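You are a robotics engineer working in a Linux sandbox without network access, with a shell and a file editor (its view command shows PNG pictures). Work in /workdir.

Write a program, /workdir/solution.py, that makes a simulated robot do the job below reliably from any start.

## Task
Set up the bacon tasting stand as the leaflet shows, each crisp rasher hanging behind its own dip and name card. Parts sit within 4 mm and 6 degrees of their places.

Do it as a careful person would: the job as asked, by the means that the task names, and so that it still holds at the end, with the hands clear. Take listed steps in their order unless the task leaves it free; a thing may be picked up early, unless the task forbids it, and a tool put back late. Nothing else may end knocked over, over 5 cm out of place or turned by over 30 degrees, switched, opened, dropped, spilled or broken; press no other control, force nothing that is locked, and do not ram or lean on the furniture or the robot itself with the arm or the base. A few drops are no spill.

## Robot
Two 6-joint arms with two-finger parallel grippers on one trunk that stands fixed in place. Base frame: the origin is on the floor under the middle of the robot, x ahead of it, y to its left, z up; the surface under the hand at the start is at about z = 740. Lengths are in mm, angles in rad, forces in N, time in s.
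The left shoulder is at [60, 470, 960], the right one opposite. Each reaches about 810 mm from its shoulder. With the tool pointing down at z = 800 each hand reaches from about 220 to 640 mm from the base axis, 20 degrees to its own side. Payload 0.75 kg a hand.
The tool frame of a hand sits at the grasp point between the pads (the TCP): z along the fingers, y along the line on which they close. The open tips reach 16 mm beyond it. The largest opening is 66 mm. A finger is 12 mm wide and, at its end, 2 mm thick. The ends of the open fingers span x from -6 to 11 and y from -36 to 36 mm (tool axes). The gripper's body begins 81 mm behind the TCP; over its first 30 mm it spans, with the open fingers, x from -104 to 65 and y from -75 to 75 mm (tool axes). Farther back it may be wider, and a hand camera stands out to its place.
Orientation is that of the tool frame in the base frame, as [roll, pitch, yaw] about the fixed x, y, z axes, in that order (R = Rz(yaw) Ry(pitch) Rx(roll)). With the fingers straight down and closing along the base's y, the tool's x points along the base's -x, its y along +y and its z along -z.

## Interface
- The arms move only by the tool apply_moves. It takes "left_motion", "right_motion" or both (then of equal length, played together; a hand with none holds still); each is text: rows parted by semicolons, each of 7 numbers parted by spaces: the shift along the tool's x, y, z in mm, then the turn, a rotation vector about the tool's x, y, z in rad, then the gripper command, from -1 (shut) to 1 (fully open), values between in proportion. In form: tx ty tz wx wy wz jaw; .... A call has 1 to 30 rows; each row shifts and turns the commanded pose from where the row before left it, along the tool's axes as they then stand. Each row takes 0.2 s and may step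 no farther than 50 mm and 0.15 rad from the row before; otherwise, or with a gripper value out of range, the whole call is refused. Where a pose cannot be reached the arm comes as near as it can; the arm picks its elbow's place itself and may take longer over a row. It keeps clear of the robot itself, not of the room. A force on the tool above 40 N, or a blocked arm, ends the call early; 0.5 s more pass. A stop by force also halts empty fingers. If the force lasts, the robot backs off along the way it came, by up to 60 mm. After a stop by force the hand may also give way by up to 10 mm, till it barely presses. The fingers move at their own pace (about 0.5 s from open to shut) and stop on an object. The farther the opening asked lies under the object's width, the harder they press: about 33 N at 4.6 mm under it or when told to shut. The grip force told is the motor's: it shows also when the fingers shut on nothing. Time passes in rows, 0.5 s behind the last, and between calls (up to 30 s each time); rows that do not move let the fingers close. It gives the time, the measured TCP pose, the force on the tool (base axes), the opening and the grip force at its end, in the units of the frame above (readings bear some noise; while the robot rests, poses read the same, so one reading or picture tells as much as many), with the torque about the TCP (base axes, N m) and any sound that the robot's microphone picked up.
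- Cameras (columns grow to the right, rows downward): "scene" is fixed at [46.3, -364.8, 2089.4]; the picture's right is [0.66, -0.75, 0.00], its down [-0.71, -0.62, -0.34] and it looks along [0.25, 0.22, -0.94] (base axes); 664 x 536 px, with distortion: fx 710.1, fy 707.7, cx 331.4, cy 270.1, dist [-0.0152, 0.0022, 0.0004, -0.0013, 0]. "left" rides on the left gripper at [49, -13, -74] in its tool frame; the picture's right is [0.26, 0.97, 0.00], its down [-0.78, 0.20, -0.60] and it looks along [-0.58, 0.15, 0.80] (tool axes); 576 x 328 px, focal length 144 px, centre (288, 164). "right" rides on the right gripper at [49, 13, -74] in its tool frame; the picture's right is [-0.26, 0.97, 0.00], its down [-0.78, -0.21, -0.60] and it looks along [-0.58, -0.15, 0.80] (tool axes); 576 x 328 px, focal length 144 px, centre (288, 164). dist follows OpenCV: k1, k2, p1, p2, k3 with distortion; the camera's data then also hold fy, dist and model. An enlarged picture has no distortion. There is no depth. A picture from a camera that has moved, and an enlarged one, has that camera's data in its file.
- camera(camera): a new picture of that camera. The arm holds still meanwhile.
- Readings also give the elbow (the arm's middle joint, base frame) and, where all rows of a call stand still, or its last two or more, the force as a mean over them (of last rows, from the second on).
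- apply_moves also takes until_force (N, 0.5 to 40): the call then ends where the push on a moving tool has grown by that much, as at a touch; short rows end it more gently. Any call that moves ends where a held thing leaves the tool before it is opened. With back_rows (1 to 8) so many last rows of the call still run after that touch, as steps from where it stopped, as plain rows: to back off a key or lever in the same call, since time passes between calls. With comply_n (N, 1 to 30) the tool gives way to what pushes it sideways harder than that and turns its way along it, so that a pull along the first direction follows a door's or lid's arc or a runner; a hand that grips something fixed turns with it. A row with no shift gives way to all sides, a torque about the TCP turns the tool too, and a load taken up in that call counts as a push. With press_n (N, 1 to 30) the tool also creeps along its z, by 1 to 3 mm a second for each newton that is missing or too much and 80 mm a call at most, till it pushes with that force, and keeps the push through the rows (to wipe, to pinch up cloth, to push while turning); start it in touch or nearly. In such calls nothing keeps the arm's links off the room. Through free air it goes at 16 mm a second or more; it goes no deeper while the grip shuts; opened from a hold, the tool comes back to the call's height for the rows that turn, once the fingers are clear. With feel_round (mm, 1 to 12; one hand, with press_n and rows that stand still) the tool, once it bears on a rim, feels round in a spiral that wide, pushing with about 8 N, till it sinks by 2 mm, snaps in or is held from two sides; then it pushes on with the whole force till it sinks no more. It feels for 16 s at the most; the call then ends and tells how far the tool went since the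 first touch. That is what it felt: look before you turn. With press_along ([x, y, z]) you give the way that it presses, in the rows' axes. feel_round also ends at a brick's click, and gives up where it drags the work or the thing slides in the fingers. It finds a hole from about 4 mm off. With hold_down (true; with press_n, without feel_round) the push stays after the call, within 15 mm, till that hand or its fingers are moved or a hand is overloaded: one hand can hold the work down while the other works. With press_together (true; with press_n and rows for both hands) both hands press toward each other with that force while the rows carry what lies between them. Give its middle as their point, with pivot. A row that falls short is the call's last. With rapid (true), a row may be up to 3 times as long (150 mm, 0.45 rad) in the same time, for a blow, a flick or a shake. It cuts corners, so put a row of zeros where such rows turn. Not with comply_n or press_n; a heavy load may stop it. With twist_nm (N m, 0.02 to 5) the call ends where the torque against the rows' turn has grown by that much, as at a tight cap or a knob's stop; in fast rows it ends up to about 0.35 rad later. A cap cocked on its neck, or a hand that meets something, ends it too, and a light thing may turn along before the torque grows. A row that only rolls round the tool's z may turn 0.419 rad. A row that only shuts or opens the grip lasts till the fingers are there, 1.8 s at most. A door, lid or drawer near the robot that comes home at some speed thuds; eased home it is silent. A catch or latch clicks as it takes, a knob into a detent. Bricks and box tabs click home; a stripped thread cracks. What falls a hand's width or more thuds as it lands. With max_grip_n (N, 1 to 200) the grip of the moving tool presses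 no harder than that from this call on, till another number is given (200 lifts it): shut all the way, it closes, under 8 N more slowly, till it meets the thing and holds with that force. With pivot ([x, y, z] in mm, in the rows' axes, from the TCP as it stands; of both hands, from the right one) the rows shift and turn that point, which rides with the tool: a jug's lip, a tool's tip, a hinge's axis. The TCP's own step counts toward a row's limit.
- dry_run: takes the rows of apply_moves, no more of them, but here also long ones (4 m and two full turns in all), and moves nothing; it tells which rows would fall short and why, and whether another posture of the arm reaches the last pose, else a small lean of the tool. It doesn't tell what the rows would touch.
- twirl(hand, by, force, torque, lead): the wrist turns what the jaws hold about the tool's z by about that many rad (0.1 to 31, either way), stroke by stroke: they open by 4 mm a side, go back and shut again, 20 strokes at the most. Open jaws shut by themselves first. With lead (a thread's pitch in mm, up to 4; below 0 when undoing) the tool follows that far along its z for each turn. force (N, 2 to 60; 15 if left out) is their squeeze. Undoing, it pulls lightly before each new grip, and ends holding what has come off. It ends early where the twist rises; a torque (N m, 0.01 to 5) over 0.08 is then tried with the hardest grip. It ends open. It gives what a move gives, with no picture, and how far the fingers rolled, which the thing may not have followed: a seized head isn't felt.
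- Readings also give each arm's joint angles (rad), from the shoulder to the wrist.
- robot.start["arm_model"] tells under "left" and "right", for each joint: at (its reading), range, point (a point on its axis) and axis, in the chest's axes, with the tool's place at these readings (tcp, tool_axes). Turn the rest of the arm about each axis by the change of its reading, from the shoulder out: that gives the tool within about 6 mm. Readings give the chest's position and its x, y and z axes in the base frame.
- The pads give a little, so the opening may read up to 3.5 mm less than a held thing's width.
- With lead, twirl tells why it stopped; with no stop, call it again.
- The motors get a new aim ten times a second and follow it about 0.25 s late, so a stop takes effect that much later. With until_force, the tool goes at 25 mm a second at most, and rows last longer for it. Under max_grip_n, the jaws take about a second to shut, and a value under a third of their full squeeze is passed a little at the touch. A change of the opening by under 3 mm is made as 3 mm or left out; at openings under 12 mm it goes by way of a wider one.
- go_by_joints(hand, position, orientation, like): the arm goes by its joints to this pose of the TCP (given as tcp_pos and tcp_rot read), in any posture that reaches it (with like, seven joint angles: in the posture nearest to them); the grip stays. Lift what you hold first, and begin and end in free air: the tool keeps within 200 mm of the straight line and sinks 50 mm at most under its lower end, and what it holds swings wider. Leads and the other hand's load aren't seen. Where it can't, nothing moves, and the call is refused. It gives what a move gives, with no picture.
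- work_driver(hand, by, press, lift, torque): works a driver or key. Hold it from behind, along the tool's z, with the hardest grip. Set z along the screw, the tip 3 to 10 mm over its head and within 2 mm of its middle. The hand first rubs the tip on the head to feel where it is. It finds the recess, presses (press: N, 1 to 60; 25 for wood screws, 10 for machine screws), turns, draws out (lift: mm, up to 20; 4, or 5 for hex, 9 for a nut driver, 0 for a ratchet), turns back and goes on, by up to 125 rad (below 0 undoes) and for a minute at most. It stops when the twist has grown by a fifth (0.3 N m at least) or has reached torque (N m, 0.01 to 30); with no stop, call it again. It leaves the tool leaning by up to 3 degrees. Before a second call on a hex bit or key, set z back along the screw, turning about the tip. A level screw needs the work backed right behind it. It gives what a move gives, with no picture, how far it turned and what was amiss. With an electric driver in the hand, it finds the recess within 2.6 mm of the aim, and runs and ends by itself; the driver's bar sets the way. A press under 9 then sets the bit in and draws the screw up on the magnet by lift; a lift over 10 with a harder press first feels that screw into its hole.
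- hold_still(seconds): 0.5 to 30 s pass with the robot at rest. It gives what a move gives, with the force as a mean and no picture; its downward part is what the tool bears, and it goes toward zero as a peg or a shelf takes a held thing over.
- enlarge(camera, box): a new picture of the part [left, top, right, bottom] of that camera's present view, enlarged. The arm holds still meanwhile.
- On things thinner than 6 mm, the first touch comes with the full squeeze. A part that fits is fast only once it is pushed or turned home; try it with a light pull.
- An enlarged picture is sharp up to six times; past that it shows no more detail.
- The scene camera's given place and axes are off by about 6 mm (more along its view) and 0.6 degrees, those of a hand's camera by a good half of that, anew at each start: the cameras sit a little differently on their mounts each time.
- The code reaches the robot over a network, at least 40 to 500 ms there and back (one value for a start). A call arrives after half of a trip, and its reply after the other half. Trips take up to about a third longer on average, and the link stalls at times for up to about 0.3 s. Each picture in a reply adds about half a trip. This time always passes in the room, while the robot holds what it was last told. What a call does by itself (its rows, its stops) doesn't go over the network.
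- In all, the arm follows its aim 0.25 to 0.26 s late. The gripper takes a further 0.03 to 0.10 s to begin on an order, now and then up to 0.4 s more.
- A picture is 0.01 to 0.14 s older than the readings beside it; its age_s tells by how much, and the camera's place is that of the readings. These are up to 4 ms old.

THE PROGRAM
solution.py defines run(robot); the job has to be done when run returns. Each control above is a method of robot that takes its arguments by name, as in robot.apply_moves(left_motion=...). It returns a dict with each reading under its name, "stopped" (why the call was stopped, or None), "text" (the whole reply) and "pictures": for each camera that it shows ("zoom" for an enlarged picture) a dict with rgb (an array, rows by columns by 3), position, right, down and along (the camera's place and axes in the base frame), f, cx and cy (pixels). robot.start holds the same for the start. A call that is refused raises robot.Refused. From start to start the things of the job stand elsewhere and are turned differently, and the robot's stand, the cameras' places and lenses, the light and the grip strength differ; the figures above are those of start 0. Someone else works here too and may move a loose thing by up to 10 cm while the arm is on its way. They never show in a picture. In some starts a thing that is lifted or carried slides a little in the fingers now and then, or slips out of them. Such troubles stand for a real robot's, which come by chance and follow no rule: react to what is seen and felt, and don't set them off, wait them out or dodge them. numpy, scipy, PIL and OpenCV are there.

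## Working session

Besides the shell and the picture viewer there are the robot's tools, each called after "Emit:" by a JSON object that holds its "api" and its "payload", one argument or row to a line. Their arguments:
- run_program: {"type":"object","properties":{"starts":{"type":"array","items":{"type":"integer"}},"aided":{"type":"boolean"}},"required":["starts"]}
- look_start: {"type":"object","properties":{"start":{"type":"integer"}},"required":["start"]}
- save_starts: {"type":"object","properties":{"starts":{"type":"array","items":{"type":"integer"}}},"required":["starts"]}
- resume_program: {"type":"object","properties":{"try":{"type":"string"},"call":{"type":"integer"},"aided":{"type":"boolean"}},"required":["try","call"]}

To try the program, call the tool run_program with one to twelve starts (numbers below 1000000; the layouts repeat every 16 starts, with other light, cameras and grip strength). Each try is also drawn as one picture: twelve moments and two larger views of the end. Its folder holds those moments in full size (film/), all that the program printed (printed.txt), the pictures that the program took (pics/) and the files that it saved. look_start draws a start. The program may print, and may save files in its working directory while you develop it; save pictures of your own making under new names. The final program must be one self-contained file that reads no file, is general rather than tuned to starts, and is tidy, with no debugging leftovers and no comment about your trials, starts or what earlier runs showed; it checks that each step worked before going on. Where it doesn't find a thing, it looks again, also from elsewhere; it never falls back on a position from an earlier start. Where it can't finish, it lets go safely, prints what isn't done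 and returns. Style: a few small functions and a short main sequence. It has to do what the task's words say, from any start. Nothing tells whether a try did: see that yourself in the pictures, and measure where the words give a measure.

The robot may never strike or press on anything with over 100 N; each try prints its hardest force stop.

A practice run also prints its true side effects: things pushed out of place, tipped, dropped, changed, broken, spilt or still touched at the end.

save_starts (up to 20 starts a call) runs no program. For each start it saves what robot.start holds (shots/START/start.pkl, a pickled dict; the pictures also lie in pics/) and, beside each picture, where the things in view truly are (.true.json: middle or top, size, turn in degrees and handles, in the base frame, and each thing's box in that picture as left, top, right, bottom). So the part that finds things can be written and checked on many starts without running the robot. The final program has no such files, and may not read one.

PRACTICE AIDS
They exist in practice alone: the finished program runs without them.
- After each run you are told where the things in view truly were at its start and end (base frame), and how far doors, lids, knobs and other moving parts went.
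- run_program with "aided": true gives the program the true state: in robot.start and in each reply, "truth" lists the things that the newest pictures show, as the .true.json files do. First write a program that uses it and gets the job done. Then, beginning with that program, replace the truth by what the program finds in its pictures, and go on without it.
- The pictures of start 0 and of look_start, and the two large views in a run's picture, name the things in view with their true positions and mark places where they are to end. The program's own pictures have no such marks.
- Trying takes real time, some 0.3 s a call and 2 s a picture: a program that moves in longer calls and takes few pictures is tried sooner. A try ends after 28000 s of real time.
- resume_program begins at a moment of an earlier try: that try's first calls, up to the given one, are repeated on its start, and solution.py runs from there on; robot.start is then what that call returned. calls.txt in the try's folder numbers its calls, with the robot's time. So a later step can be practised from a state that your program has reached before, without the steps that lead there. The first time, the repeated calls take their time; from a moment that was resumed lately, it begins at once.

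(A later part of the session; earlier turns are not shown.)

```bash
cd /workdir; cat src/a_base.py src/b_things.py
```

```text
"""Sets up the bacon tasting stand in the leaflet's order: cups, cards, posts, rail, rashers.

Lengths are in mm and poses are 4 x 4 matrices. Every thing is found by fitting a model of its
edges to the pictures; the arms are calibrated against the stand before the work begins.
"""
import functools
import itertools
from dataclasses import dataclass, replace

import cv2
import numpy as np
from scipy.optimize import least_squares, linear_sum_assignment
from scipy.spatial import ConvexHull
from scipy.spatial.transform import Rotation

TABLE = 740.0
DEG = np.pi / 180
inv, norm = np.linalg.inv, np.linalg.norm


class Trouble(Exception):
    """A step did not work out."""


# ---------------------------------------------------------------- poses and kinematics

def pose(rotation=np.eye(3), position=(0, 0, 0)):
    T = np.eye(4)
    T[:3, :3], T[:3, 3] = rotation, position
    return T


def rz(a):
    c, s = np.cos(a), np.sin(a)
    return np.array([[c, -s, 0], [s, c, 0], [0, 0, 1]])


def ry(a):
    c, s = np.cos(a), np.sin(a)
    return np.array([[c, 0, s], [0, 1, 0], [-s, 0, c]])


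def turn(vector):
    return cv2.Rodrigues(np.array(vector, float))[0]


def rotvec(R):
    return Rotation.from_matrix(R).as_rotvec()


def at(x=0, y=0, z=0, yaw=0):
    return pose(rz(yaw), (x, y, z))


def twist(v):
    return pose(turn(v[:3]), v[3:6])


def untwist(T):
    return np.r_[rotvec(T[:3, :3]), T[:3, 3]]


def carry(T, points):
    return np.asarray(points, float) @ T[:3, :3].T + T[:3, 3]


def wrap(angle):
    return (angle + np.pi) % (2 * np.pi) - np.pi


def yaw_of(T):
    return np.arctan2(T[1, 0], T[0, 0])


def lean_of(T):
    return np.arccos(np.clip(T[2, 2], -1, 1))


def levelled(T, z=TABLE):
    return at(*T[:2, 3], z, yaw_of(T))


def grid(*axes):
    return np.array(list(itertools.product(*axes)), float)


def spread(half, step):
    return np.arange(-(half // step), half // step + 1) * step


UPPER_ARM, FOREARM, HAND = np.array([59.55, 0, 300]), 300.0, 199.7


def forward(q):
    """The tool's pose from the shoulder at these joint angles."""
    upper = rz(q[0]) @ ry(q[1])
    fore = upper @ ry(q[2])
    tool = fore @ rz(q[3]) @ ry(q[4]) @ rz(q[5])
    return pose(tool, upper @ UPPER_ARM + FOREARM * fore[:, 2] + HAND * tool[:, 2])


def inverse(T):
    """The elbow-up joint angles of a tool pose; the elbow is straight where it is out of reach."""
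    wrist, a, crank = T[:3, 3] - HAND * T[:3, 2], norm(UPPER_ARM), np.arctan2(*UPPER_ARM[::2])
    bend = np.arccos(np.clip((wrist @ wrist - a * a - FOREARM ** 2) / (2 * a * FOREARM), -1, 1))
    swing = np.arctan2(wrist[1], wrist[0])
    lift = np.arctan2(norm(wrist[:2]), wrist[2]) - np.arctan2(FOREARM * np.sin(bend), a + FOREARM * np.cos(bend))
    M = (rz(swing) @ ry(lift + bend)).T @ T[:3, :3]
    return np.array([swing, lift - crank, bend + crank, np.arctan2(M[1, 2], M[0, 2]),
                     np.arccos(np.clip(M[2, 2], -1, 1)), np.arctan2(M[2, 1], -M[2, 0])])


# ---------------------------------------------------------------- shapes
# An edge is a row of: point, tangent, direction to the inside, colour step towards the inside.

def tone(*rgb):
    return np.array(rgb) / norm(rgb)


DARK, LIGHT, ANY = tone(-1, -1, -1), tone(1, 1, 1), np.zeros(3)
BRASS, WOOD, VIVID = tone(.55, .25, -.8), tone(.5, -.1, -.85), tone(.1, -.3, -1)


def stroke(a, b, inward, colour, spacing=4):
    a, b = np.array(a, float), np.array(b, float)
    n = max(3, int(norm(b - a) / spacing))
    rest = np.full((n, 9), [*(b - a) / norm(b - a), *inward, *colour])
    return np.hstack([a + (np.arange(n)[:, None] + .5) / n * (b - a), rest])


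def ring(centre, radius, colour, n=24):
    a = np.arange(n) * 2 * np.pi / n
    out = np.stack([np.cos(a), np.sin(a), 0 * a], 1)
    return np.hstack([centre + radius * out, out @ rz(-np.pi / 2), -out, np.full((n, 3), colour)])


def polygon(corners, colour, spacing=4):
    corners = np.array(corners, float)
    return np.vstack([stroke(a, b, corners.mean(0) - (a + b) / 2, colour, spacing)
                      for a, b in zip(corners, np.roll(corners, 1, 0))])


def rectangle(x, y, half_x, half_y, z, colour, spacing=4):
    edges = polygon([(x + i * half_x, y + j * half_y, z) for i, j in ((1, 1), (-1, 1), (-1, -1), (1, -1))], colour, spacing)
    edges[:, 6:9] /= norm(edges[:, 6:9], axis=1, keepdims=True)
    return edges


def moved(edges, T):
    return np.hstack([carry(T, edges[:, :3]), edges[:, 3:6] @ T[:3, :3].T, edges[:, 6:9] @ T[:3, :3].T, edges[:, 9:]])


def far(edges, eye, slope=0.0):
    """Those edges whose inside is turned to the eye; a negative slope takes more of them."""
    sight = eye - edges[:, :3]
    return edges[np.sum(sight * edges[:, 6:9], 1) > slope * abs(sight[:, 2])]


def near(edges, eye, slope=0.0):
    sight = eye - edges[:, :3]
    return edges[np.sum(sight * edges[:, 6:9], 1) <= slope * abs(sight[:, 2])]


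def flanks(eye, radius, low, high, colour, spacing=3):
    """The two outlines of an upright cylinder."""
    half, spacing = np.arccos(radius / max(norm(eye[:2]), radius)), spacing * norm(eye - [0, 0, high]) / (norm(eye[:2]) + 1)
    outs = [rz(np.arctan2(eye[1], eye[0]) + s * half)[:, 0] for s in (-1, 1)]
    return np.vstack([stroke(radius * o + [0, 0, low], radius * o + [0, 0, high], -o, colour, spacing) for o in outs])


def outline(eye, low, high, colour, spacing=4, along=(0, 1, 2)):
    """A box's outline, as far as it runs along these axes."""
    ends, found = np.array([low, high], float), [np.zeros((0, 12))]
    seen = np.array([eye < ends[0], eye > ends[1]])
    for k, s, t in itertools.product(along, (0, 1), (0, 1)):
        i, j = (k + 1) % 3, (k + 2) % 3
        if seen[s, i] != seen[t, j]:
            a, inward = ends.copy(), np.zeros(3)
            a[:, i], a[:, j], inward[i], inward[j] = ends[s, i], ends[t, j], 1 - 2 * s, 1 - 2 * t
            found.append(stroke(*a, inward, colour, spacing))
    return np.vstack(found)


class Solid:
    """A convex body."""

    def __init__(self, corners):
        self.corners = np.array(corners, float)
        self.planes = np.unique(ConvexHull(self.corners).equations.round(6), axis=0)


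def box(low, high):
    return Solid(grid(*zip(low, high)))


def column(x, y, radius, low, high):
    return Solid(np.vstack([ring((x, y, z), radius * 1.02, ANY, 12)[:, :3] for z in (low, high)]))


class Bodies:
    """Solids in their places, each with its owner: a list of (owner, pose, solid)."""

    def __init__(self, placed):
        self.owners = [owner for owner, _, _ in placed]
        self.corners = [carry(T, solid.corners) for _, T, solid in placed]
        self.planes = [solid.planes @ inv(T) for _, T, solid in placed]
        self.packed = [(np.vstack(rows), np.cumsum([0] + [len(r) for r in rows[:-1]])) if placed else None
                       for rows in (self.corners, self.planes)]

    def beyond(self, other):
        """For each of these solids and each of the other's, how far the latter lies outside a face of the former."""
        (planes, plane_starts), (corners, corner_starts) = self.packed[1], other.packed[0]
        heights = planes[:, :3] @ corners.T + planes[:, 3:]
        return np.maximum.reduceat(np.minimum.reduceat(heights, corner_starts, 1), plane_starts, 0)

    def gap(self, other):
        return np.maximum(self.beyond(other), other.beyond(self).T).min()


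# ---------------------------------------------------------------- the things of the job

COLUMNS = {'maple': -120, 'pepper': -40, 'chilli': 40, 'herb': 120}
BOARD, WELL_Y, WELL_Z, SLOT_Y, SOCKET_X, SOCKET_Y, SOCKET_Z, SHOULDER = 22, -12, 8, -68, 168, 50, 8, 150
SOCKETS, HOLDER_SLOTS = (-SOCKET_X, SOCKET_X), (-72, -24, 24, 72)
STAND_FACE, STAND_FOOT = rectangle(0, 0, 190, 85, BOARD - .4, DARK, 7), rectangle(0, 0, 190, 85, 0, DARK, 14)
WELL_RIMS = np.vstack([ring((x, WELL_Y, BOARD - .4), 24, DARK, 32) for x in COLUMNS.values()])
STAND_LIPS = np.vstack([rectangle(x, SLOT_Y, 31.05, 4.8, 31.25, LIGHT, 5) for x in COLUMNS.values()])
SOCKET_RIMS = np.vstack([ring((x, SOCKET_Y, 36), r, c) for x in SOCKETS for r, c in ((13, LIGHT), (9.6, DARK))])
HOLDER_LIPS = np.vstack([rectangle(0, y, 31.05, 4.8, 21.25, LIGHT, 8) for y in HOLDER_SLOTS])
EYE_RIMS, EYE_FEET, EYE_HOLES = (np.vstack([ring((x, 0, z), r, c) for x in SOCKETS])
                                 for z, r, c in ((14, 10.3, BRASS), (0, 10.3, BRASS), (14, 6.35, DARK)))
SHEET = pose(turn([61.2 * DEG, 0, 0]), (0, 0, 3))


def stand_edges(eye):
    rims = far(WELL_RIMS, eye, .15)
    floors = rims * ([1] * 9 + [-1] * 3) - 13.2 * np.eye(12)[2]
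    rims = WELL_RIMS if norm(eye) < 400 else rims
    return [far(STAND_FACE, eye), near(STAND_FOOT, eye, -.15), rims, floors, far(STAND_LIPS, eye, -.05), SOCKET_RIMS]


def leaflet_edges(eye):
    return [moved(edges, SHEET) for edges in (rectangle(0, 151.5, 210, 151.5, 0, ANY, 20), rectangle(152, 64, 45, 20.5, 0, DARK, 8),
                                              polygon([(-196, 189, 0), (-117, 173, 0), (-105, 195, 0), (-182, 210, 0)], DARK, 8))]


def rack_edges(eye):
    return [rectangle(0, 0, 144.5, 39.5, 3, ANY, 8), outline(eye, (-130, -5, 106), (130, 5, 116), ANY, 12, along=[0]),
            *[outline(eye, (x - 1.5, -11.5, 3), (x + 1.5, 11.5, 116), ANY, 12) for x in (-135, 135)]]


def holder_edges(eye):
    return [outline(eye, (-37.7, -89.7, 0), (37.7, 89.7, 12), WOOD, 6), far(HOLDER_LIPS, eye, -.05)]


def block_edges(eye):
    return [outline(eye, (-50, -25, 0), (50, 25, 29.6), WOOD)]


def cup_edges(eye):
    return [ring((0, 0, 35), 20.25, VIVID, 36), far(ring((0, 0, 35), 22.8, LIGHT, 36), eye, -.1),
            flanks(eye, 23, 5, 33, ANY, 2), near(ring((0, 0, 2), 22.8, ANY, 36), eye, -.2)]


def card_edges(eye):
    return [outline(eye, (-27.9, -.9, 0), (27.9, .9, 44), VIVID, 2)]


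def post_edges(eye):
    top = ring((0, 0, SHOULDER), 7, BRASS, 24)
    return [flanks(eye, 7, 3, SHOULDER, BRASS, 5), flanks(eye, 3.45, SHOULDER + 3, 163, BRASS, 1.5), far(top, eye, -.1),
            near(top, eye, -.1) * ([1] * 9 + [0] * 3), near(ring((0, 0, .5), 6.8, ANY, 32), eye, -.03)]


def rail_edges(eye):
    return [outline(eye, (-156, -5, 2.4), (156, 5, 11.6), WOOD, 4, along=[0]), EYE_HOLES,
            far(EYE_RIMS[abs(EYE_RIMS[:, 0]) > 160], eye, -.1), near(EYE_FEET[abs(EYE_FEET[:, 0]) > 160], eye, -.15)]


def rasher_edges(eye):
    end = np.sign(eye[0])
    found = [stroke((-14.7 * end, -5, 2.8), (-14.7 * end, 5, 2.8), (end, 0, 0), VIVID, 1),
             stroke((14.7 * end, -5, .5), (14.7 * end, 5, .5), (-end, 0, 1), VIVID, 1)]
    for s in (-1, 1):
        if s * eye[1] > 8.3 - eye[2] / 15:
            found += [stroke((x, s * 8.3, -3), (x, s * 11, -45), (-x, 0, 0), VIVID, 5) for x in (-14.7, 14.7)]
        else:
            found += [stroke((-13, s * 7.8, 1), (13, s * 7.8, 1), (0, -s, -1), VIVID, 2.5),
                      stroke((14.7 * end, s * 8.3, -3), (14.7 * end, s * 10, -30), (-end, -s, 0), ANY, 5)]
    return found


def finger_edges(eye):
    """The tips of the open fingers."""
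    return [stroke(np.multiply(a, [1, s, 1]), np.multiply(b, [1, s, 1]), inward, DARK, 1.5) for s in (-1, 1)
            for a, b, inward in (((6.9, 36.3, 15), (12.8, 49, -14), (-1, -s, 0)), ((-1.5, 33, 15.5), (5.5, 33, 15.5), (0, 0, -1)),
                                 ((-2.9, 33, 15), (-10.6, 34.9, -14), (1, 0, 0)))]


RESTING, ASTRAY = (.5, .5, 3, 5, 5, 2), (1.5, 1.5, 1.5, 2.5, 2.5, 1)
SHIFTED = [at(x, y) for x, y in grid((-6, 0, 6), (-4, 0, 4))]


@dataclass(eq=False)
class Kind:
    """What things of one sort look like, and how they are handled."""
    name: str
    edges: callable
    solids: list
    sketch: tuple = None         # how coarsely, and by how many of its groups of edges, it is searched for
    period: float = 180          # degrees after which it looks the same; 0 if it is round
    core: object = None          # points that show its flavour's colour
    palette: dict = None         # those colours, as tint() gives them
    slack: tuple = RESTING       # how freely it sits in its seat: turns in degrees, then shifts
    strays: tuple = ()           # other poses in which it may rest in its seat
    proof: float = 0.45          # the share of its edges that shows it to be there
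    width: float = 0             # the opening that the fingers read on it
    opening: float = 66
    force: float = 200
    depth: float = 0             # how far it sinks into the snug part of its seat
    lift: float = 0              # how far it must rise to be well clear
    grasps: tuple = ()           # the fingertips' x and z on it, and the hand's tilt in degrees
    leans: tuple = ((0,), (0,))  # sideways leans in degrees that it bears when taken and when put
    slopes: tuple = (0,)         # of its way out of the seat, along its x
    asides: tuple = ((), ())     # sideways shifts for a good look at it when seated and when held
    lookout: float = 0           # how much higher the hand rises for that look
    corner: float = 0            # the x of the corner by which it is led in first, if any

    def __post_init__(self):
        self.corners = np.vstack([np.zeros(3)] + [solid.corners for solid in self.solids])
        self.radius, self.top = norm(self.corners[:, :2], axis=1).max(), self.corners[:, 2].max()

    def sketched(self, riders=()):
        """A stand-in to search for, with the (part, pose) that it bears."""
        return replace(self, edges=lambda eye: self.edges(eye)[:self.sketch[1]] + [
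            moved(part.kind.seen_from(eye, seat)[::2], seat) for part, seat in riders])

    def seen_from(self, eye, T):
        return np.vstack(self.edges(carry(inv(T), eye)))


STAND = Kind('stand', stand_edges, [box((-190, -85, 0), (190, 85, BOARD))]
             + [box((x - 31, SLOT_Y - 4.6, BOARD), (x + 31, SLOT_Y + 4.6, 31)) for x in COLUMNS.values()]
             + [column(x, SOCKET_Y, 12.6, BOARD, 36) for x in SOCKETS], (6.5, 2), 360, slack=(.3, .3, .4, 1.5, 1.5, 1.2), proof=.3)
LEAFLET = Kind('leaflet', leaflet_edges, [Solid([(x, y, z) for x in (-215, 215) for y, z in ((-5, 0), (145, 275), (230, 0))])], (8, 3), 360)
RACK = Kind('rack', rack_edges, [box((-145, -40, 0), (145, 40, 3)), box((-135, -5, 106), (135, 5, 116))]
            + [box((x - 2, -12, 3), (x + 2, 12, 117)) for x in (-135, 135)], (4.5, 4), proof=.3)
HOLDER = Kind('card holder', holder_edges, [box((-38, -90, 0), (38, 90, 12))]
              + [box((-31, y - 4.6, 12), (31, y + 4.6, 21)) for y in HOLDER_SLOTS], (4, 1))
BLOCK = Kind('post block', block_edges, [box((-50, -25, 0), (50, 25, 30))], (3.5, 1))
CUP = Kind('cup', cup_edges, [column(0, 0, 23, 0, 36)], (1.4, 4), period=0, core=grid(spread(12, 4), spread(12, 4), [33]),
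           palette={'maple': (1.25, .96), 'pepper': (.31, .1), 'chilli': (.78, .05), 'herb': (.5, .77)},
           slack=(.5, .5, .1, 1, 1, .6), width=45, depth=14, lift=29,
           grasps=[(0, 21, t) for t in (0, 10, 20, 28, 35, 42, 50)] + [(0, 27, 36), (0, 27, 43)])
CARD = Kind('card', card_edges, [box((-28, -1, 0), (28, 1, 44))], core=grid(spread(24, 4), [0], [18, 22, 32, 36, 40]),
            palette={'maple': (.59, .42), 'pepper': (.12, .08), 'chilli': (.45, .08), 'herb': (.1, .3)},
            slack=(2, .5, .8, .9, .6, .6), strays=[twist([lean, 0, 0, 0, y, 0]) for lean, y in grid((-.12, .12), (-6.5, 0, 6.5))],
            width=1, opening=24, depth=9.3, lift=24, corner=28,
            grasps=[(x, 31, t) for x, t in ((0, 0), (0, 15), (0, 28), (-8, 35), (-16, 40))],
            leans=((0, 4, -4, 8, -8), (0, 2, -2, 4, -4)), asides=((28, -54, 15), (-14, 16)))
POST = Kind('post', post_edges, [column(0, 0, 7, 0, SHOULDER), column(0, 0, 3.5, SHOULDER, 171)], period=0,
            slack=(.5, .5, .1, .6, .6, .6), width=13, opening=46, depth=28, lift=43,
            grasps=[(0, z, t) for z, t in ((100, 10), (100, 25), (92, 40), (85, 50), (75, 60))], asides=((), (-24, 24)))
RAIL = Kind('rail', rail_edges, [box((-158, -5, 0), (158, 5, 14))] + [column(x, 0, 10, 0, 14) for x in SOCKETS], (3.5, 4),
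            slack=(1, .2, .6, 2, 2, .5), strays=SHIFTED, width=9.2, opening=36, depth=21, lift=36,
            grasps=[(x, 4.5 + t / 30, t) for x, t in ((0, 0), (0, 15), (0, 28), (-25, 35), (-50, 38))], leans=((0, 4, -4, 8, -8), (0,)))
RASHER = Kind('rasher', rasher_edges, [Solid([(x, s * y, z) for x in (-15, 15) for s in (-1, 1) for y, z in ((8.4, 3), (16, -85))])],
              core=grid(spread(10, 2), [-4, 0, 4], [-2, 1]),
              palette={'maple': (1.09, .63), 'pepper': (.29, .07), 'chilli': (.86, .14), 'herb': (.56, .48)},
              slack=(1.2, .5, 1.5, 2.5, 1.2, .6), strays=SHIFTED, proof=.3, width=19.5, opening=42, force=8, lift=98, lookout=50,
              grasps=[(x, -8, t) for x, t in ((0, 0), (0, 15), (0, 28), (-4, 39))],
              leans=((0, 5, -5), (0, 8, -8, 15, -15)), slopes=(0, -.4, -.8))
CARD_HUES = {'maple': tone(.35, .45, -.8), 'pepper': DARK, 'chilli': tone(.7, -.55, -.45), 'herb': tone(-.75, .65, -.1)}


class Thing:
    """One thing: its pose T as last seen, its support (None for the table), its seat on that, and its goal on the stand."""

    def __init__(self, kind, label='', goal=None):
        self.kind, self.label, self.goal = kind, label, goal
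        self.T, self.support, self.seat, self.lost = np.eye(4), None, np.eye(4), True

    def __str__(self):
        return ('the %s %s' % (self.label, self.kind.name)).replace('  ', ' ')

    @property
    def known(self):
        return not self.lost and (self.support is None or self.support.known)

    @property
    def home(self):
        return self.support.T @ self.seat if self.support else self.seat

    @property
    def slack(self):
        return self.kind.slack if self.support or self.kind is STAND else RESTING

    def bodies(self, T=None):
        return [(self, self.T if T is None else T, solid) for solid in self.kind.solids]
```

```bash
cd /workdir; cat src/c_vision.py src/d_arm.py src/f_travel.py
```

```text
# ---------------------------------------------------------------- seeing

def sample(image, pixels, how=cv2.INTER_LINEAR, border=cv2.BORDER_REPLICATE):
    return cv2.remap(image, pixels.astype(np.float32), None, how, borderMode=border)


def strength(steps, colour):
    """How far colour steps go the expected way; their size where any way will do."""
    size = np.sqrt(np.einsum('...i,...i', steps, steps))
    return np.where(colour.any(-1), np.einsum('...i,...i', steps, colour), 0.7 * size)


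class View:
    """A picture, its camera's pose, and the hands and other bodies that may stand in the way."""

    def __init__(self, picture, T, hands=(), bodies=()):
        self.T, self.f, self.centre = T, picture['f'], np.array([picture['cx'], picture['cy']]) - 0.5
        self.rgb = cv2.GaussianBlur(picture['rgb'].astype(np.float32), (0, 0), 0.8)
        self.hands, self.bodies = [*hands], Bodies([*hands, *bodies])

    def pixels(self, points):
        local = (points - self.T[:3, 3]) @ self.T[:3, :3]
        return local[..., :2] / np.maximum(local[..., 2:], 1) * self.f + self.centre

    def pixel_size(self, points):
        return np.maximum((points - self.T[:3, 3]) @ self.T[:3, 2], 1) / self.f

    def shows(self, points, owner=None):
        pixels, eye = self.pixels(points), self.T[:3, 3]
        seen = ((pixels > 3) & (pixels < np.array(self.rgb.shape[1::-1]) - 4)).all(1)
        if self.bodies.owners and seen.any():
            (planes, starts), rays = self.bodies.packed[1], points[seen] - eye
            slope = rays @ planes[:, :3].T
            crossing = (0.7 - planes[:, :3] @ eye - planes[:, 3]) / np.where(slope == 0, 1e-9, slope)
            enters = np.maximum.reduceat(np.where(slope < 0, crossing, 0), starts, 1)
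            leaves = np.minimum.reduceat(np.where(slope >= 0, crossing, 9), starts, 1)
            hidden = (enters < leaves) & ((1 - enters) * norm(rays, axis=1, keepdims=True) > 4)
            seen[seen] = ~hidden[:, [other is not owner for other in self.bodies.owners]].any(1)
        return seen

    def edges(self, thing, T):
        """The thing's edges that this view should show if it stood at T."""
        edges = thing.kind.seen_from(self.T[:3, 3], T)
        if thing.kind is CARD and thing.label:
            edges[:, 9:] = CARD_HUES[thing.label]
        return edges[self.shows(carry(T, edges[:, :3]), thing)]

    def normals(self, edges, T):
        """Where the edges lie in the picture, and the direction across them to the inside."""
        pixels, ahead, inside = (self.pixels(carry(T, edges[:, :3] + 0.05 * d)) for d in (0, edges[:, 3:6], edges[:, 6:9]))
        across = (ahead - pixels)[:, ::-1] * [-1, 1]
        across *= np.sign(np.sum(across * (inside - pixels), 1, keepdims=True))
        return pixels, across / (norm(across, axis=1, keepdims=True) + 1e-12)

    def match(self, edges, T, reach):
        """For each edge the best colour step within reach (px): its pixel, its normal, and if there is one."""
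        pixels, across = self.normals(edges, T)
        offsets = spread(reach + 2, 0.5)
        profile = sample(self.rgb, pixels[:, None] + across[:, None] * offsets[:, None], cv2.INTER_CUBIC)
        steps = strength((profile[:, 2:] - profile[:, :-2]) / (profile.mean(1, keepdims=True) + 15), edges[:, None, 9:])
        before, here, after, offsets = steps[:, :-2], steps[:, 1:-1], steps[:, 2:], offsets[2:-2]
        merit = ((here > before) & (here >= after)) * np.minimum(here, 0.3) * np.exp(-0.5 * (offsets / reach) ** 2)
        best = np.arange(len(edges)), merit.argmax(1)
        shift = offsets[best[1]] + 0.25 * (before - after)[best] / np.minimum((before + after - 2 * here)[best], -1e-9)
        found = merit[best] > 0.035
        return pixels + across * np.where(found, shift, 0)[:, None], across, found

    def tint(self, thing, T):
        """How red and how green the thing is, measured by the table's brightness and less any white gloss."""
        points = carry(T, thing.kind.core)
        seen = self.shows(points, thing)
        table = np.percentile(self.rgb[::8, ::8], 75, axis=(0, 1))
        light = (sample(self.rgb, self.pixels(points[seen] if seen.any() else points)[None])[0] / table) ** 2.2
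        return np.sqrt(np.median(light - light.min(1, keepdims=True), 0))[:2]


def search(view, kind, poses, shifts, blur):
    """Tries each pose with each shift; gives each pose at its best shift, best first."""
    results, slopes = [], {}
    for T in poses:
        edges = kind.seen_from(view.T[:3, 3], T)
        edges = edges[np.linspace(0, len(edges) - 1, 64).astype(int)]
        points = carry(T, edges[:, :3])
        sigma = 1.5 ** round(np.log(np.clip(blur / np.median(view.pixel_size(points)), 1, 25)) / np.log(1.5))
        if sigma not in slopes:
            shade = cv2.GaussianBlur(np.log(view.rgb + 15), (0, 0), sigma)
            slopes[sigma] = [cv2.Sobel(shade, -1, i, 1 - i, scale=sigma * 0.31) for i in (1, 0)]
        across, pixels = view.normals(edges, T)[1].astype(np.float32), view.pixels(points + shifts[:, None])
        steps = sum(sample(slopes[sigma][i], pixels, border=cv2.BORDER_CONSTANT) * across[:, i:i + 1] for i in (0, 1))
        merit = np.tanh(strength(steps, edges[:, 9:].astype(np.float32)) / 0.1).sum(1)
        results.append((merit.max(), at(*shifts[merit.argmax()]) @ T))
    return [T for _, T in sorted(results, key=lambda result: -result[0])]


def nearby(view, kind, T, reach):
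    """The likeliest pose within reach of T, at the same height."""
    blur = 1 + reach / 25
    yaws = spread(min(reach / kind.radius, .5), 2.5 * blur / kind.radius) if kind.period else [0]
    steps = spread(reach, 1.5 * blur)
    return search(view, kind, [T @ at(yaw=yaw) for yaw in yaws], grid(steps, steps, [0]), blur)[0]


def scan(view, kind, surface, spans, others, count):
    """Likely poses anywhere within these spans of a surface's x and y, clear of the other bodies."""
    blur, tile, picks, corners = kind.sketch[0], 220 if kind.period else 60, [], kind.solids[0].corners
    step, steps = 2.5 * blur / kind.radius, spread(tile / 2 + blur, 2 * blur)
    yaws = spread(.9, step) - np.pi / 2 if kind.name == LEAFLET.name else np.arange(0, max(kind.period * DEG, step), step)
    tiles = grid(*[np.arange(low + tile / 2, high, tile) for low, high in spans])
    for T in search(view, kind, [surface @ at(x, y, 0, yaw) for x, y in tiles for yaw in yaws], grid(steps, steps, [0]), blur):
        fresh = all(abs(carry(T, corners) - carry(U, corners)).max() > 16 + 4 * blur for U in picks)
        if fresh and Bodies(Thing(kind).bodies(T)).gap(others) > -12:
            picks.append(T)
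            if len(picks) == count:
                break
    return picks


@dataclass
class Fit:
    share: float                 # of the edges that agree
    T: np.ndarray
    certainty: np.ndarray        # the information matrix of a twist of the pose


def fit(views, thing, T, doubt, reach, about=None):
    """Fits a pose to the edges found within reach (mm). It is good to doubt beforehand:
    turns in degrees, then shifts, on its own axes or those of about."""
    about = T if about is None else about
    rest, doubt, x = inv(about) @ T, np.multiply(doubt, [DEG] * 3 + [1] * 3), np.zeros(6)
    for span in reach * np.array([1, .7, .45, .3, .15, 0, 0]):
        seen = []
        for view in views:
            edges = view.edges(thing, T)
            if len(edges) > 3:
                size = np.median(view.pixel_size(carry(T, edges[:, :3])))
                grain = np.hypot(0.4, 0.15 / size)
                radius = np.clip(span / size, 1.5 + 2 * grain, 30)
                seen.append((view, carry(rest, edges[:, :3]), *view.match(edges, T, radius), grain, radius / 4))
        if not seen:
            return Fit(0.0, T, np.zeros((6, 6)))

        def errors(x):
            U = about @ twist(x)
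            return np.concatenate([np.sum((view.pixels(carry(U, p)) - m) * n, 1) for view, p, m, n, *_ in seen])
        found, grain, scale, count = np.hstack([np.broadcast_arrays(*s[4:], s[4].sum()) for s in seen])
        error = errors(x)
        jacobian = np.stack([errors(x + d) - error for d in np.eye(6) * 1e-5], 1) / 1e-5
        for _ in range(3):
            weighted = jacobian.T * found / (1 + (error / scale) ** 2) / (grain ** 2 * np.maximum(1, count / 25))
            x = x - np.linalg.solve(weighted @ jacobian + np.diag(doubt ** -2.0), weighted @ error + x / doubt ** 2)
            error = errors(x)
        T = about @ twist(x) @ rest
    return Fit(np.sum(found * (abs(error) < 2.5 * grain)) / (len(found) + 5), T, weighted @ jacobian)


def best_of(fits):
    return max(fits, key=lambda found: found.share)


# ---------------------------------------------------------------- the arms

DOWN, TIP = np.diag([-1.0, 1.0, -1.0]), np.array([2.0, 0, 16])
LOWER = np.array([-2.9, -1.6, 0.5, -2.2, 0.27, -2.85])
UPPER = np.array([2.9, 1.17, 2.85, 2.2, 2.1, 2.85])
SAG = np.array([[0, -17, 0, 0, 0, 0], [0, -6.5, -9, 0, 0, 0], [0, -1.5, -2.5, 0, -5.5, 0]]) * 1e-3
PLAY = np.array([3, 6, 6, 2, 4.5, 3]) * 1e-3
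FINGER = Solid([(TIP[0] + s * half, y, z) for half, ys, z in ((5.3, (0, 2.5), 16), (24, (4, 33), -50)) for s in (-1, 1) for y in ys])
KNUCKLE = box((-26, 4, -85), (30, 42, -46))
HAND_BODY = [box((-44, -78, -132), (32, 78, -79)), box((-107, -31, -138), (0, 31, -78)),
             box((0, -30, -112), (67, 30, -64)), box((-48, -48, -250), (48, 48, -130))]
FOREARM_BODY = box((-45, -45, -FOREARM), (45, 45, 0))
GRIPPER = Thing(Kind('gripper', finger_edges, []))


def matrix_of(picture):
    axes = np.stack([picture['right'], picture['down'], picture['along']], 1)
    return pose(Rotation.from_matrix(axes).as_matrix(), picture['position'])


def sag(q):
    """How far each joint's command must lead it to bear the upper arm, the forearm and the hand."""
    return np.sin(q[1] + np.array([0.2, q[2], q[2] + q[4]])) @ SAG


def line(A, B, step=20.0):
    """The poses on the straight way from A to B."""
    shift, spin = B[:3, 3] - A[:3, 3], rotvec(A[:3, :3].T @ B[:3, :3])
    n = int(max(norm(shift) / step, norm(spin) / 0.12)) + 1
    return [pose(A[:3, :3] @ turn(spin * t), A[:3, 3] + shift * t) for t in np.arange(1, n + 1) / n]


def path(poses, step):
    return [T for A, B in zip(poses, poses[1:]) for T in line(A, B, step)]


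def fingers(T, gap):
    mirrors = [T @ np.diag([1, s, 1, 1]) @ at(0, gap / 2) for s in (-1, 1)]
    return [(GRIPPER, U, solid) for U in mirrors for solid in (FINGER, KNUCKLE)]


def enlarge(robot, camera, view, points):
    """A picture of that part of a camera's whole view which holds the points."""
    size = np.array(view.rgb.shape[1::-1])
    pixels = np.clip(view.pixels(points), 0, size)
    span = size * np.clip(np.max((np.ptp(pixels, axis=0) + 12) / size), 1 / 6, 1)
    corner = np.clip((pixels.min(0) + pixels.max(0) - span) / 2, 0, size - span)
    return robot.enlarge(camera=camera, box=[int(v) for v in (*corner, *corner + span)])['pictures']['zoom']


class Arm:
    """One arm. It corrects for the errors of its footing and its joints' zeros, for the drift of its command,
    and for how far each joint trails that: by a sag, plus a play whose sign is that of the joint's last motion."""

    def __init__(self, robot, side):
        self.robot, self.side, self.sign = robot, side, 1 if side == 'left' else -1
        self.shoulder = np.array([60.0, 470 * self.sign, 960])
        self.footing, self.zeros, self.play = at(*self.shoulder), np.zeros(6), PLAY
        self.opening, self.load, self.held, self.origin = 66.0, None, None, None
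        self.read(robot.start)
        self.command, self.lens = self.q + 0.9 * sag(self.q), robot.start['pictures'][side]
        self.mount = self.given_mount = inv(self.tool) @ matrix_of(self.lens)
        self.parked = self.unpolar([self.sign * np.pi / 2, 300, 120, 0, 0, 0])

    def read(self, reply):
        """Takes in a reply. The coarse joint readings are refined by the finer pose reading."""
        told = pose(Rotation.from_euler('xyz', reply[self.side + '_tcp_rot']).as_matrix(), reply[self.side + '_tcp_pos'] - self.shoulder)
        coarse = np.delete(reply[self.side + '_joint angles'], 2) * np.where([1, 0, 0, 1, 0, 1], -self.sign, 1)
        self.gap = reply[self.side + '_finger_gap']
        self.note(least_squares(lambda q: np.r_[(q - coarse) / 6e-4, untwist(inv(told) @ forward(q)) / np.repeat([1e-3, .08], 3)],
                                coarse, max_nfev=3).x)

    def note(self, q):
        self.q = q
        if self.load:
            self.load.T = self.tool @ self.held

    @property
    def tool(self):
        return self.footing @ forward(self.q + self.zeros)

    def angles_at(self, T):
        """What the joints read when the tool is truly at this pose."""
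        return inverse(inv(self.footing) @ T) - self.zeros

    def strain(self, T):
        """How far (rad) the joints lie beyond their comfortable range at this pose; below 0 within it."""
        q = self.angles_at(T)
        return max((LOWER - q).max(), (q - UPPER).max())

    def within_reach(self, T):
        """The pose, drawn towards the shoulder as far as need be."""
        wrist = T[:3, 3] - HAND * T[:3, 2] - self.shoulder
        excess = max(0, 1 - np.sqrt(max(585 ** 2 - wrist[2] ** 2, 0)) / norm(wrist[:2]))
        return at(*-excess * wrist[:2]) @ T

    def bodies(self, T, gap):
        q = self.angles_at(T)
        forearm = pose(rz(q[0]) @ ry(q[1] + q[2]), T[:3, 3] - HAND * T[:3, 2])
        return fingers(T, gap) + [(GRIPPER, T, solid) for solid in HAND_BODY] + [(GRIPPER, forearm, FOREARM_BODY)]

    def rows_to(self, q):
        """The rows that take the command to these joint angles."""
        poses = [forward(self.command)] + line(forward(self.command), forward(q), 45)
        self.command = q
        return [' '.join('%.6f' % v for v in (*np.roll(untwist(inv(A) @ B), 3), self.opening / 33 - 1)) for A, B in zip(poses, poses[1:])]

    def send(self, rows, **options):
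        for i in range(0, len(rows), 30):
            reply = self.robot.apply_moves(**{self.side + '_motion': ';'.join(rows[i:i + 30])}, **options)
            self.read(reply)
            if reply['stopped']:
                self.command = self.q
                if self.load and 'left the tool' in reply['stopped']:
                    self.load.lost, self.load = True, None
                raise Trouble('the %s arm was stopped: %s' % (self.side, reply['stopped']))

    def follow(self, poses, learn=True):
        """Moves through the poses and then slackens, so that friction holds the joints still."""
        rows, last, way = [], self.q, np.zeros(6)
        for q in map(self.angles_at, poses):
            moving = abs(q - last) > 1e-3
            way, last = np.where(moving, np.sign(q - last), way), np.where(moving, q, last)
            slack, lead = q + sag(q), way * (self.play + np.eye(6)[1] * 0.4 * abs(sag(q)))
            rows += self.rows_to(slack + lead)
        for share in np.linspace(1, 0, 4):
            rows += self.rows_to(slack + share * lead)
        self.aim, self.way = slack + lead, way
        self.send(rows)
        short = np.clip(q - self.q, -0.012, 0.012) * abs(way) * learn
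        self.command, self.play = self.command - 0.35 * short, self.play + 0.05 * way * short

    def move(self, T, step=12.0, learn=True):
        self.follow(line(self.tool, T, step), learn)

    def miss(self, T, point=TIP):
        """How far a point that rides with the tool lies from where pose T would put it."""
        return carry(self.tool, point) - carry(T, point)

    def settle(self, T, within, point=TIP):
        for _ in range(4):
            if norm(self.miss(T, point) * [1, 1, .6]) < within:
                return
            self.move(T, 4)

    def grip(self, opening, force=200):
        self.opening = opening
        self.send(self.rows_to(self.command) * 4, max_grip_n=force)

    def polar(self, T):
        """A pose as swing, radius and height about the shoulder, heading from the swing, and lean."""
        x, y, z = T[:3, 3] - self.shoulder
        swing, upright = np.arctan2(y, x), T[:3, :3] @ DOWN
        heading = np.arctan2(upright[1, 0] - upright[0, 1], upright[0, 0] + upright[1, 1])
        return np.r_[swing, np.hypot(x, y), z, wrap(heading - swing), rotvec(rz(-heading) @ upright)[:2]]

    def unpolar(self, p):
        return pose(rz(p[0] + p[3]) @ turn([*p[4:], 0]) @ DOWN, self.shoulder + rz(p[0]) @ [p[1], 0, p[2]])

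    def arc(self, A, B, step, bulge):
        """The poses on the way round the shoulder from A to B, eased at both ends and bowed outwards by the bulge."""
        a, b = self.polar(A), self.polar(B)
        t = np.linspace(0, 1, int((np.max(abs(b - a) * [max(a[1], b[1]), 1, 1, 280, 280, 280]) + abs(bulge)) / step) + 3)
        return [self.within_reach(self.unpolar(a + (b - a) * s + bulge * np.sin(np.pi * s) * np.eye(6)[1]))
                for s in t - np.sin(2 * np.pi * t) / 16]

    def snap(self, points=None):
        """A picture from the hand's camera, enlarged about the points; it also renews the joint readings."""
        if points is None:
            picture = self.robot.camera(camera=self.side)['pictures'][self.side]
        else:
            picture = enlarge(self.robot, self.side, View(self.lens, self.tool @ self.mount), points)
        self.note(inverse(at(*-self.shoulder) @ matrix_of(picture) @ inv(self.given_mount)))
        return picture


# ---------------------------------------------------------------- getting about

CRUISE = TABLE + 240


def raised(arm, T, z):
    return arm.within_reach(at(0, 0, z - T[2, 3]) @ T) if z > T[2, 3] else T


def room(arm, T, obstacles):
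    """The gap between the obstacles and the arm, with what it holds, at tool pose T."""
    return Bodies(arm.bodies(T, max(arm.opening, arm.gap)) + (arm.load.bodies(T @ arm.held) if arm.load else [])).gap(obstacles)


def beside(world, arm, T, shifts, towards=None):
    """The pose moved sideways by the first of these shifts that is in reach and clear, or by the one towards a thing."""
    poses = [arm.within_reach(T @ at(0, -arm.sign * shift)) for shift in shifts]
    poses.sort(key=lambda U: norm((U - towards.T)[:2, 3]) if towards else 0)
    return next((U for U in poses if arm.strain(U) < 0.05 and room(arm, U, world.obstacles(arm.load)) > 6), T)


def climb(arm, arc, obstacles, step):
    """The poses of an arc, lifted no more than it takes to pass the obstacles; an empty hand keeps above all parts."""
    ends = [(T, room(arm, T, obstacles)) for T in (arc[0], arc[-1])]

    @functools.cache
    def tight(i, z):
        T = raised(arm, arc[i], z)
        margin = min(22, *(0.7 * gap + norm((T - end)[:3, 3]) / 3 for end, gap in ends))
        return arm.strain(T) > 0.12 or room(arm, T, obstacles) < margin
    places, heights = np.arange(len(arc)), np.array([max(T[2, 3], 0 if arm.load else CRUISE) for T in arc])
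    while heights.max() < 1160:
        lifts = 12 * np.array(list(map(tight, places, heights)))
        if not lifts.any():
            return [raised(arm, T, z) for T, z in zip(arc, heights)]
        heights = np.max(heights + lifts - 2 * step * abs(places[:, None] - places), 1)
    return None


def route(world, arm, goal):
    """A safe way to a pose. A load is carried gently, over the table, and round tall things rather than over them."""
    step, bulges = (16, (0, 60, -60, 120, -120)) if arm.load else (28, [0])
    obstacles, start = world.obstacles(arm.load), arm.tool
    ways = [way for bulge in bulges if (way := climb(arm, arm.arc(start, goal, step, bulge), obstacles, step))]
    if not ways:
        raise Trouble('the %s arm has no free way' % arm.side)
    low, edge = min(start[2, 3], goal[2, 3]) - 30, world.front() + 10
    way = min(ways, key=lambda way: sum((T[2, 3] - low + 100 * (T[0, 3] < edge)) ** 2 for T in way))
    return line(start, way[0], step) + path(way, 1.5 * step) + line(way[-1], goal, step)


def park(world, arm):
    if norm((arm.tool - arm.parked)[:3, 3]) > 60:
        arm.follow(route(world, arm, arm.parked))


def travel(world, arm, goal):
    for other in world.arms:
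        if other is not arm:
            park(world, other)
    arm.follow(route(world, arm, goal))


def stand_back(world):
    for arm in world.arms:
        park(world, arm)


def clear_view(world):
    stand_back(world)
    return world.overview()


def look_round(world, things):
    """Surveys with the scene camera, and with the hands' cameras while something is missing."""
    survey(world, clear_view(world), things)
    for swing, arm in itertools.product((0.1, 0.5, 0.9), world.arms):
        if not all(thing.known for thing in things):
            travel(world, arm, arm.unpolar([-arm.sign * swing, 330, 70, 0, 0, -0.3]))
            survey(world, world.look(arm), [thing for thing in things if not thing.known])


# ---------------------------------------------------------------- calibration

LOOSE = (5, 5, 5, 30, 30, 30)
STAND_HALVES = [grid((0, x), (-95, 95), (0, 36)) for x in (-200, 200)]


def viewpoints(world, arm, count=8):
    """Poses from which the hand's camera sees the stand well, as unlike one another as can be; the highest first."""
    swing, obstacles, good = arm.polar(world.stand.T)[0], world.obstacles(), []
    view, rim = View(arm.lens, arm.mount, fingers(np.eye(4), 66)), carry(world.stand.T, STAND_FACE[:, :3])
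    for p in np.random.default_rng(0).uniform([swing - .5, 260, -100, -1.4, -.5, -.7], [swing + .5, 680, 40, 1.4, .5, .3], (1500, 6)):
        T = arm.unpolar(p)
        if arm.strain(T) < -0.1:
            good.append((view.shows(carry(inv(T), rim)).mean() / norm((T @ arm.mount - world.stand.T)[:3, 3]) ** 1.5, T, arm.angles_at(T)))
    good = [found for found in sorted(good, key=lambda found: -found[0])[:len(good) // 3] if Bodies(arm.bodies(found[1], 66)).gap(obstacles) > 40]
    picks = sorted(good, key=lambda found: -found[1][2, 3])[:1]
    while 0 < len(picks) < count:
        picks.append(max(good, key=lambda found: min(norm(found[2] - pick[2]) for pick in picks)))
    return [T for _, T, _ in picks]


def lock_on(view, stand):
    """The stand's pose in a view from a camera that may be aimed some degrees amiss."""
    found = fit([view], stand, stand.T, LOOSE, 8)
    if found.share < 0.8:
        poses = [view.T @ pose(turn(aim)) @ inv(view.T) @ stand.T for aim in grid(*[spread(6, 3) * DEG] * 3)]
        likely = search(view, STAND, poses, grid(spread(32, 4), spread(32, 4), [0]), 3)[:6]
        found = best_of([found] + [fit([view], stand, T, LOOSE, 10) for T in likely])
    return found.T


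def sighting(views, thing, T, predict):
    """The weighted misfit of predict(x), a thing's pose from the camera, to what the views show; none if they show little."""
    hand = thing is GRIPPER
    found = fit(views, thing, T, (1, 1, 1, 5, 5, 5) if hand else LOOSE, 1.5 if hand else 4)
    doubt = inv(found.certainty + 1e-6 * np.eye(6)) + np.diag(np.repeat([.5 * DEG, .2] if hand else [.1 * DEG, .4], 3)) ** 2
    back, weight = inv(found.T) @ views[0].T, inv(np.linalg.cholesky(doubt))
    return [lambda x: weight @ untwist(back @ predict(x))] * int(found.share > (0.8 if hand else 0.6))


class Calibration:
    """Fits the stand's pose and the errors of the cameras and arms to looks at the stand and the fingers."""
    DOUBT = np.r_[.02, 15, 15, [.01] * 3, 6, 6, 10, np.tile(np.repeat([.03, .03, .006, 4, .007, 2.5], 3), 2)]

    def __init__(self, world, scene):
        self.world, self.scene, self.rough, self.x = world, scene, levelled(world.stand.T), 0 * self.DOUBT
        self.misfits = sighting([scene], world.stand, world.stand.T, lambda x: inv(scene.T @ twist(x[3:9])) @ self.stand(x))

    def stand(self, x):
        return self.rough @ at(x[1], x[2], 0, x[0])

    def build(self, arm, x):
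        """An arm's joint zeros, camera mount and footing."""
        zeros, mount, footing = x[9:].reshape(2, 3, 6)[self.world.arms.index(arm)]
        return zeros, arm.given_mount @ twist(mount), at(*arm.shoulder) @ twist(footing)

    def see_fingers(self, arm):
        view = self.world.look(arm, carry(arm.tool, grid((-20, 20), (-55, 55), (-20, 20))))
        T = search(view, GRIPPER.kind, [arm.tool], grid(*[spread(12, 1.3)] * 3), 1)[0]
        return self.take_in(sighting([view], GRIPPER, T, lambda x: inv(self.build(arm, x)[1])))

    def see_stand(self, arm):
        T = lock_on(self.world.look(arm), self.world.stand)
        views, q = [self.world.look(arm, carry(T, half)) for half in STAND_HALVES], arm.q

        def predict(x):
            zeros, mount, footing = self.build(arm, x)
            return inv(footing @ forward(q + zeros) @ mount) @ self.stand(x)
        return self.take_in(sighting(views, self.world.stand, T, predict))

    def take_in(self, misfits, loss='soft_l1', rounds=4):
        self.misfits += misfits
        self.x = least_squares(lambda x: np.concatenate([x / self.DOUBT] + [misfit(x) for misfit in self.misfits]), self.x,
                               x_scale=self.DOUBT, loss=loss, f_scale=2, max_nfev=rounds).x
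        self.world.rest(self.world.stand, None, self.stand(self.x))
        self.world.scene_pose = self.scene.T @ twist(self.x[3:9])
        for arm in self.world.arms:
            arm.zeros, arm.mount, arm.footing = self.build(arm, self.x)
        return len(misfits)


def calibrate(world):
    calibration = Calibration(world, clear_view(world))
    for arm in world.arms:
        fingers_seen, stands_seen = calibration.see_fingers(arm), 0
        for T in viewpoints(world, arm):
            travel(world, arm, T)
            fingers_seen += fingers_seen < 2 and calibration.see_fingers(arm)
            stands_seen += calibration.see_stand(arm)
        if stands_seen < 4:
            raise Trouble('the %s camera does not find the stand' % arm.side)
    calibration.take_in([], 'cauchy', 20)
    for thing in world.things[1:]:
        if not thing.support:
            thing.seat = levelled(world.scene_pose @ inv(calibration.scene.T) @ thing.T)
            world.shift(thing, thing.seat)
```

```bash
cd /workdir/dev; cat lib.py | head -60; cat g1.py; python g1.py 030_start10:43 030_start10:44 030_start10:45; ls ../runs/030_start10 | head -100 | tr '\n' ' '
```

```text
# the program's parts, for offline work
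import glob,time
from util import *
exec(''.join(open(f).read() for f in sorted(glob.glob('/workdir/src/[a-z]_*.py'))))
def overlay(view,thing,T,im=None,reach=2):
    im=gam(np.clip(view.rgb,0,255)) if im is None else im
    E=view.edges(thing,T)
    if len(E):
        u,_=view.normals(E,T);m,n,f=view.match(E,T,reach)
        for a,b,c in zip(u,m,f):cv2.circle(im,tuple((a*16).astype(int)),14,(0,255,0) if c and norm(a-b)<1.2 else (255,0,255),-1,cv2.LINE_AA,4)
    return im
def crop(view,thing,T,size=(400,300),reach=2,label=''):
    E=np.vstack(thing.kind.edges(carry(inv(T),view.T[:3,3])));u=view.pixels(carry(T,E[:,:3]));u=np.clip(u,0,view.rgb.shape[1::-1])
    c=(u.min(0)+u.max(0))/2;s=min(np.array(size)/(np.ptp(u,axis=0)*1.2+20));A=np.array([[s,0,size[0]/2-s*c[0]],[0,s,size[1]/2-s*c[1]]])
    im=cv2.warpAffine(gam(np.clip(view.rgb,0,255)),A,size,flags=cv2.INTER_CUBIC);E=view.edges(thing,T)
    if len(E):
        u,_=view.normals(E,T);m,n,f=view.match(E,T,reach)
        for a,b,k in zip(u,m,f):cv2.circle(im,tuple(((a*s+A[:,2])*16).astype(int)),16,(0,255,0) if k and norm(a-b)<1.2 else (255,0,255),-1,cv2.LINE_AA,4)
    cv2.putText(im,label,(4,16),0,.5,(255,255,0),1,cv2.LINE_AA);return im
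KINDS={k.name:k for k in (STAND,LEAFLET,RACK,HOLDER,BLOCK,CUP,CARD,POST,RAIL,RASHER)}
def saved(run,n):
    f=glob.glob(f'/workdir/runs/{run}/v{n:03d}_*.pkl')[0];d=pickle.load(open(f,'rb'));things=[]
    for name,label,T,known,sup in d['things']:
        t=Thing(KINDS[name],label);t.T,t.lost=T,not known;things.append(t)
    for t,x in zip(things,d['things']):t.support=None if x[4] is None else things[x[4]]
    B=TRUNK+[b for t in things if t.known for b in t.bodies()]
    views=[View(dict(v,rgb=cv2.imdecode(v['rgb'],1)),v['T'],fingers(*v['hands']) if v['hands'] else [],B) for v in d['views']]
    return views,things,d['truth']
def show(views,things,name='a',k=1.5):
    ims=[]
    for v in views:
        im=cv2.resize(gam(np.clip(v.rgb,0,255)),None,fx=k,fy=k,interpolation=cv2.INTER_CUBIC)
        for thing in things:
            E=v.edges(thing,thing.T)
            if len(E):
                u,_=v.normals(E,thing.T);m,n,f=v.match(E,thing.T,2)
                for a,b,c in zip(u,m,f):cv2.circle(im,tuple((((a+.5)*k-.5)*16).astype(int)),16,(0,255,0) if c and norm(a-b)<1.2 else (255,0,255),-1,cv2.LINE_AA,4)
        ims.append(im)
    if name:sheet(ims,2,name)
    return ims
import sys,cv2,glob,numpy as np
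from util import *
ims=[]
for spec in sys.argv[1:]:
    run,n=spec.split(':');ims.append(cv2.imread(glob.glob(f'/workdir/runs/{run}/v{int(n):03d}_*.jpg')[0])[:,:,::-1])
sheet(ims,1)
calls.txt dev.txt film film.png log.pkl pics printed.txt solution.py v001_survey.jpg v001_survey.pkl v002_survey.jpg v002_survey.pkl v003_inspect_herb_cup.jpg v003_inspect_herb_cup.pkl v004_aim_herb_cup.jpg v004_aim_herb_cup.pkl v005_inspect_herb_cup.jpg v005_inspect_herb_cup.pkl v006_inspect_herb_cup.jpg v006_inspect_herb_cup.pkl v007_survey.jpg v007_survey.pkl v008_inspect_chilli_cup.jpg v008_inspect_chilli_cup.pkl v009_aim_chilli_cup.jpg v009_aim_chilli_cup.pkl v010_inspect_chilli_cup.jpg v010_inspect_chilli_cup.pkl v011_inspect_maple_cup.jpg v011_inspect_maple_cup.pkl v012_aim_maple_cup.jpg v012_aim_maple_cup.pkl v013_aim_maple_cup.jpg v013_aim_maple_cup.pkl v014_inspect_maple_cup.jpg v014_inspect_maple_cup.pkl v015_survey.jpg v015_survey.pkl v016_inspect_herb_cup.jpg v016_inspect_herb_cup.pkl v017_aim_herb_cup.jpg v017_aim_herb_cup.pkl v018_aim_herb_cup.jpg v018_aim_herb_cup.pkl v019_inspect_herb_cup.jpg v019_inspect_herb_cup.pkl v020_inspect_pepper_cup.jpg v020_inspect_pepper_cup.pkl v021_aim_pepper_cup.jpg v021_aim_pepper_cup.pkl v022_aim_pepper_cup.jpg v022_aim_pepper_cup.pkl v023_inspect_pepper_cup.jpg v023_inspect_pepper_cup.pkl v024_review.jpg v024_review.pkl v025_inspect_herb_card.jpg v025_inspect_herb_card.pkl v026_aim_herb_card.jpg v026_aim_herb_card.pkl v027_inspect_herb_card.jpg v027_inspect_herb_card.pkl v028_inspect_herb_card.jpg v028_inspect_herb_card.pkl v029_aim_herb_card.jpg v029_aim_herb_card.pkl v030_inspect_herb_card.jpg v030_inspect_herb_card.pkl v031_inspect_chilli_card.jpg v031_inspect_chilli_card.pkl v032_aim_chilli_card.jpg v032_aim_chilli_card.pkl v033_inspect_chilli_card.jpg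 v033_inspect_chilli_card.pkl v034_inspect_pepper_card.jpg v034_inspect_pepper_card.pkl v035_aim_pepper_card.jpg v035_aim_pepper_card.pkl v036_inspect_pepper_card.jpg v036_inspect_pepper_card.pkl v037_inspect_maple_card.jpg v037_inspect_maple_card.pkl v038_aim_maple_card.jpg v038_aim_maple_card.pkl v039_inspect_maple_card.jpg v039_inspect_maple_card.pkl v040_review.jpg v040_review.pkl v041_inspect_second_post.jpg v041_inspect_second_post.pkl v042_aim_second_post.jpg v042_aim_second_post.pkl v043_inspect_second_post.jpg v043_inspect_second_post.pkl v044_inspect_second_post.jpg v044_inspect_second_post.pkl v045_survey.jpg v045_survey.pkl v046_survey.jpg v046_survey.pkl 
```

View /workdir/dev/tmp/a.png

```text
The path /workdir/dev/tmp/a.png does not exist. Please provide a valid path.
```

```bash
cd /workdir/dev; cat util.py | head -30; ls /workdir/tmp | head
```

```text
import pickle,cv2,numpy as np
np.set_printoptions(precision=2,suppress=True,linewidth=170)
def load(d): return pickle.load(open(f'/workdir/runs/{d}/log.pkl','rb'))
def sheet(ims,cols,name='a',scale=1):
    h=max(i.shape[0] for i in ims);w=max(i.shape[1] for i in ims)
    n=(len(ims)+cols-1)//cols
    S=np.zeros((n*h,cols*w,3),np.uint8)
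    for k,i in enumerate(ims):
        S[k//cols*h:k//cols*h+i.shape[0],k%cols*w:k%cols*w+i.shape[1]]=i
    if scale!=1:S=cv2.resize(S,None,fx=scale,fy=scale,interpolation=cv2.INTER_AREA if scale<1 else cv2.INTER_CUBIC)
    cv2.imwrite(f'/workdir/tmp/{name}.png',S[:,:,::-1])
def gam(i,g=0.65): return (255*(i/255.)**g).astype(np.uint8)
def proj(p,P):
    d=np.atleast_2d(P)-p['position'];z=d@p['along']
    return np.stack([d@p['right']/z*p['f']+p['cx'],d@p['down']/z*p['f']+p['cy']],1)
def ray(p,uv):
    uv=np.atleast_2d(uv).astype(float)
    return p['along']+np.outer((uv[:,0]-p['cx'])/p['f'],p['right'])+np.outer((uv[:,1]-p['cy'])/p['f'],p['down'])
def onz(p,uv,z):
    d=ray(p,uv);return p['position']+d*((z-p['position'][2])/d[:,2])[:,None]
def rect(p,c,yaw,z,xr,yr,s,grid=10):
    y=np.radians(yaw);ex=np.array([np.cos(y),np.sin(y),0]);ey=np.array([-np.sin(y),np.cos(y),0])
    X,Y=np.meshgrid(np.arange(xr[0],xr[1],1/s),np.arange(yr[1],yr[0],-1/s))
    P=np.array([c[0],c[1],z])+X.reshape(-1,1)*ex+Y.reshape(-1,1)*ey
    uv=proj(p,P).astype(np.float32).reshape(*X.shape,2)
    im=gam(cv2.remap(p['rgb'],uv[...,0],uv[...,1],cv2.INTER_CUBIC))
    if grid:
        for x in range(int(np.ceil(xr[0]/grid))*grid,xr[1],grid):
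            for yy in range(int(np.ceil(yr[0]/grid))*grid,yr[1],grid):
                cv2.circle(im,(int((x-xr[0])*s),int((yr[1]-yy)*s)),1,(0,255,255) if x and yy else (255,0,255),-1)
a.png
b.png
cal.pkl
draft.py
hang.pkl
leaf.pkl
leaf0.pkl
leaf1.pkl
leaf10.pkl
leaf11.pkl
```

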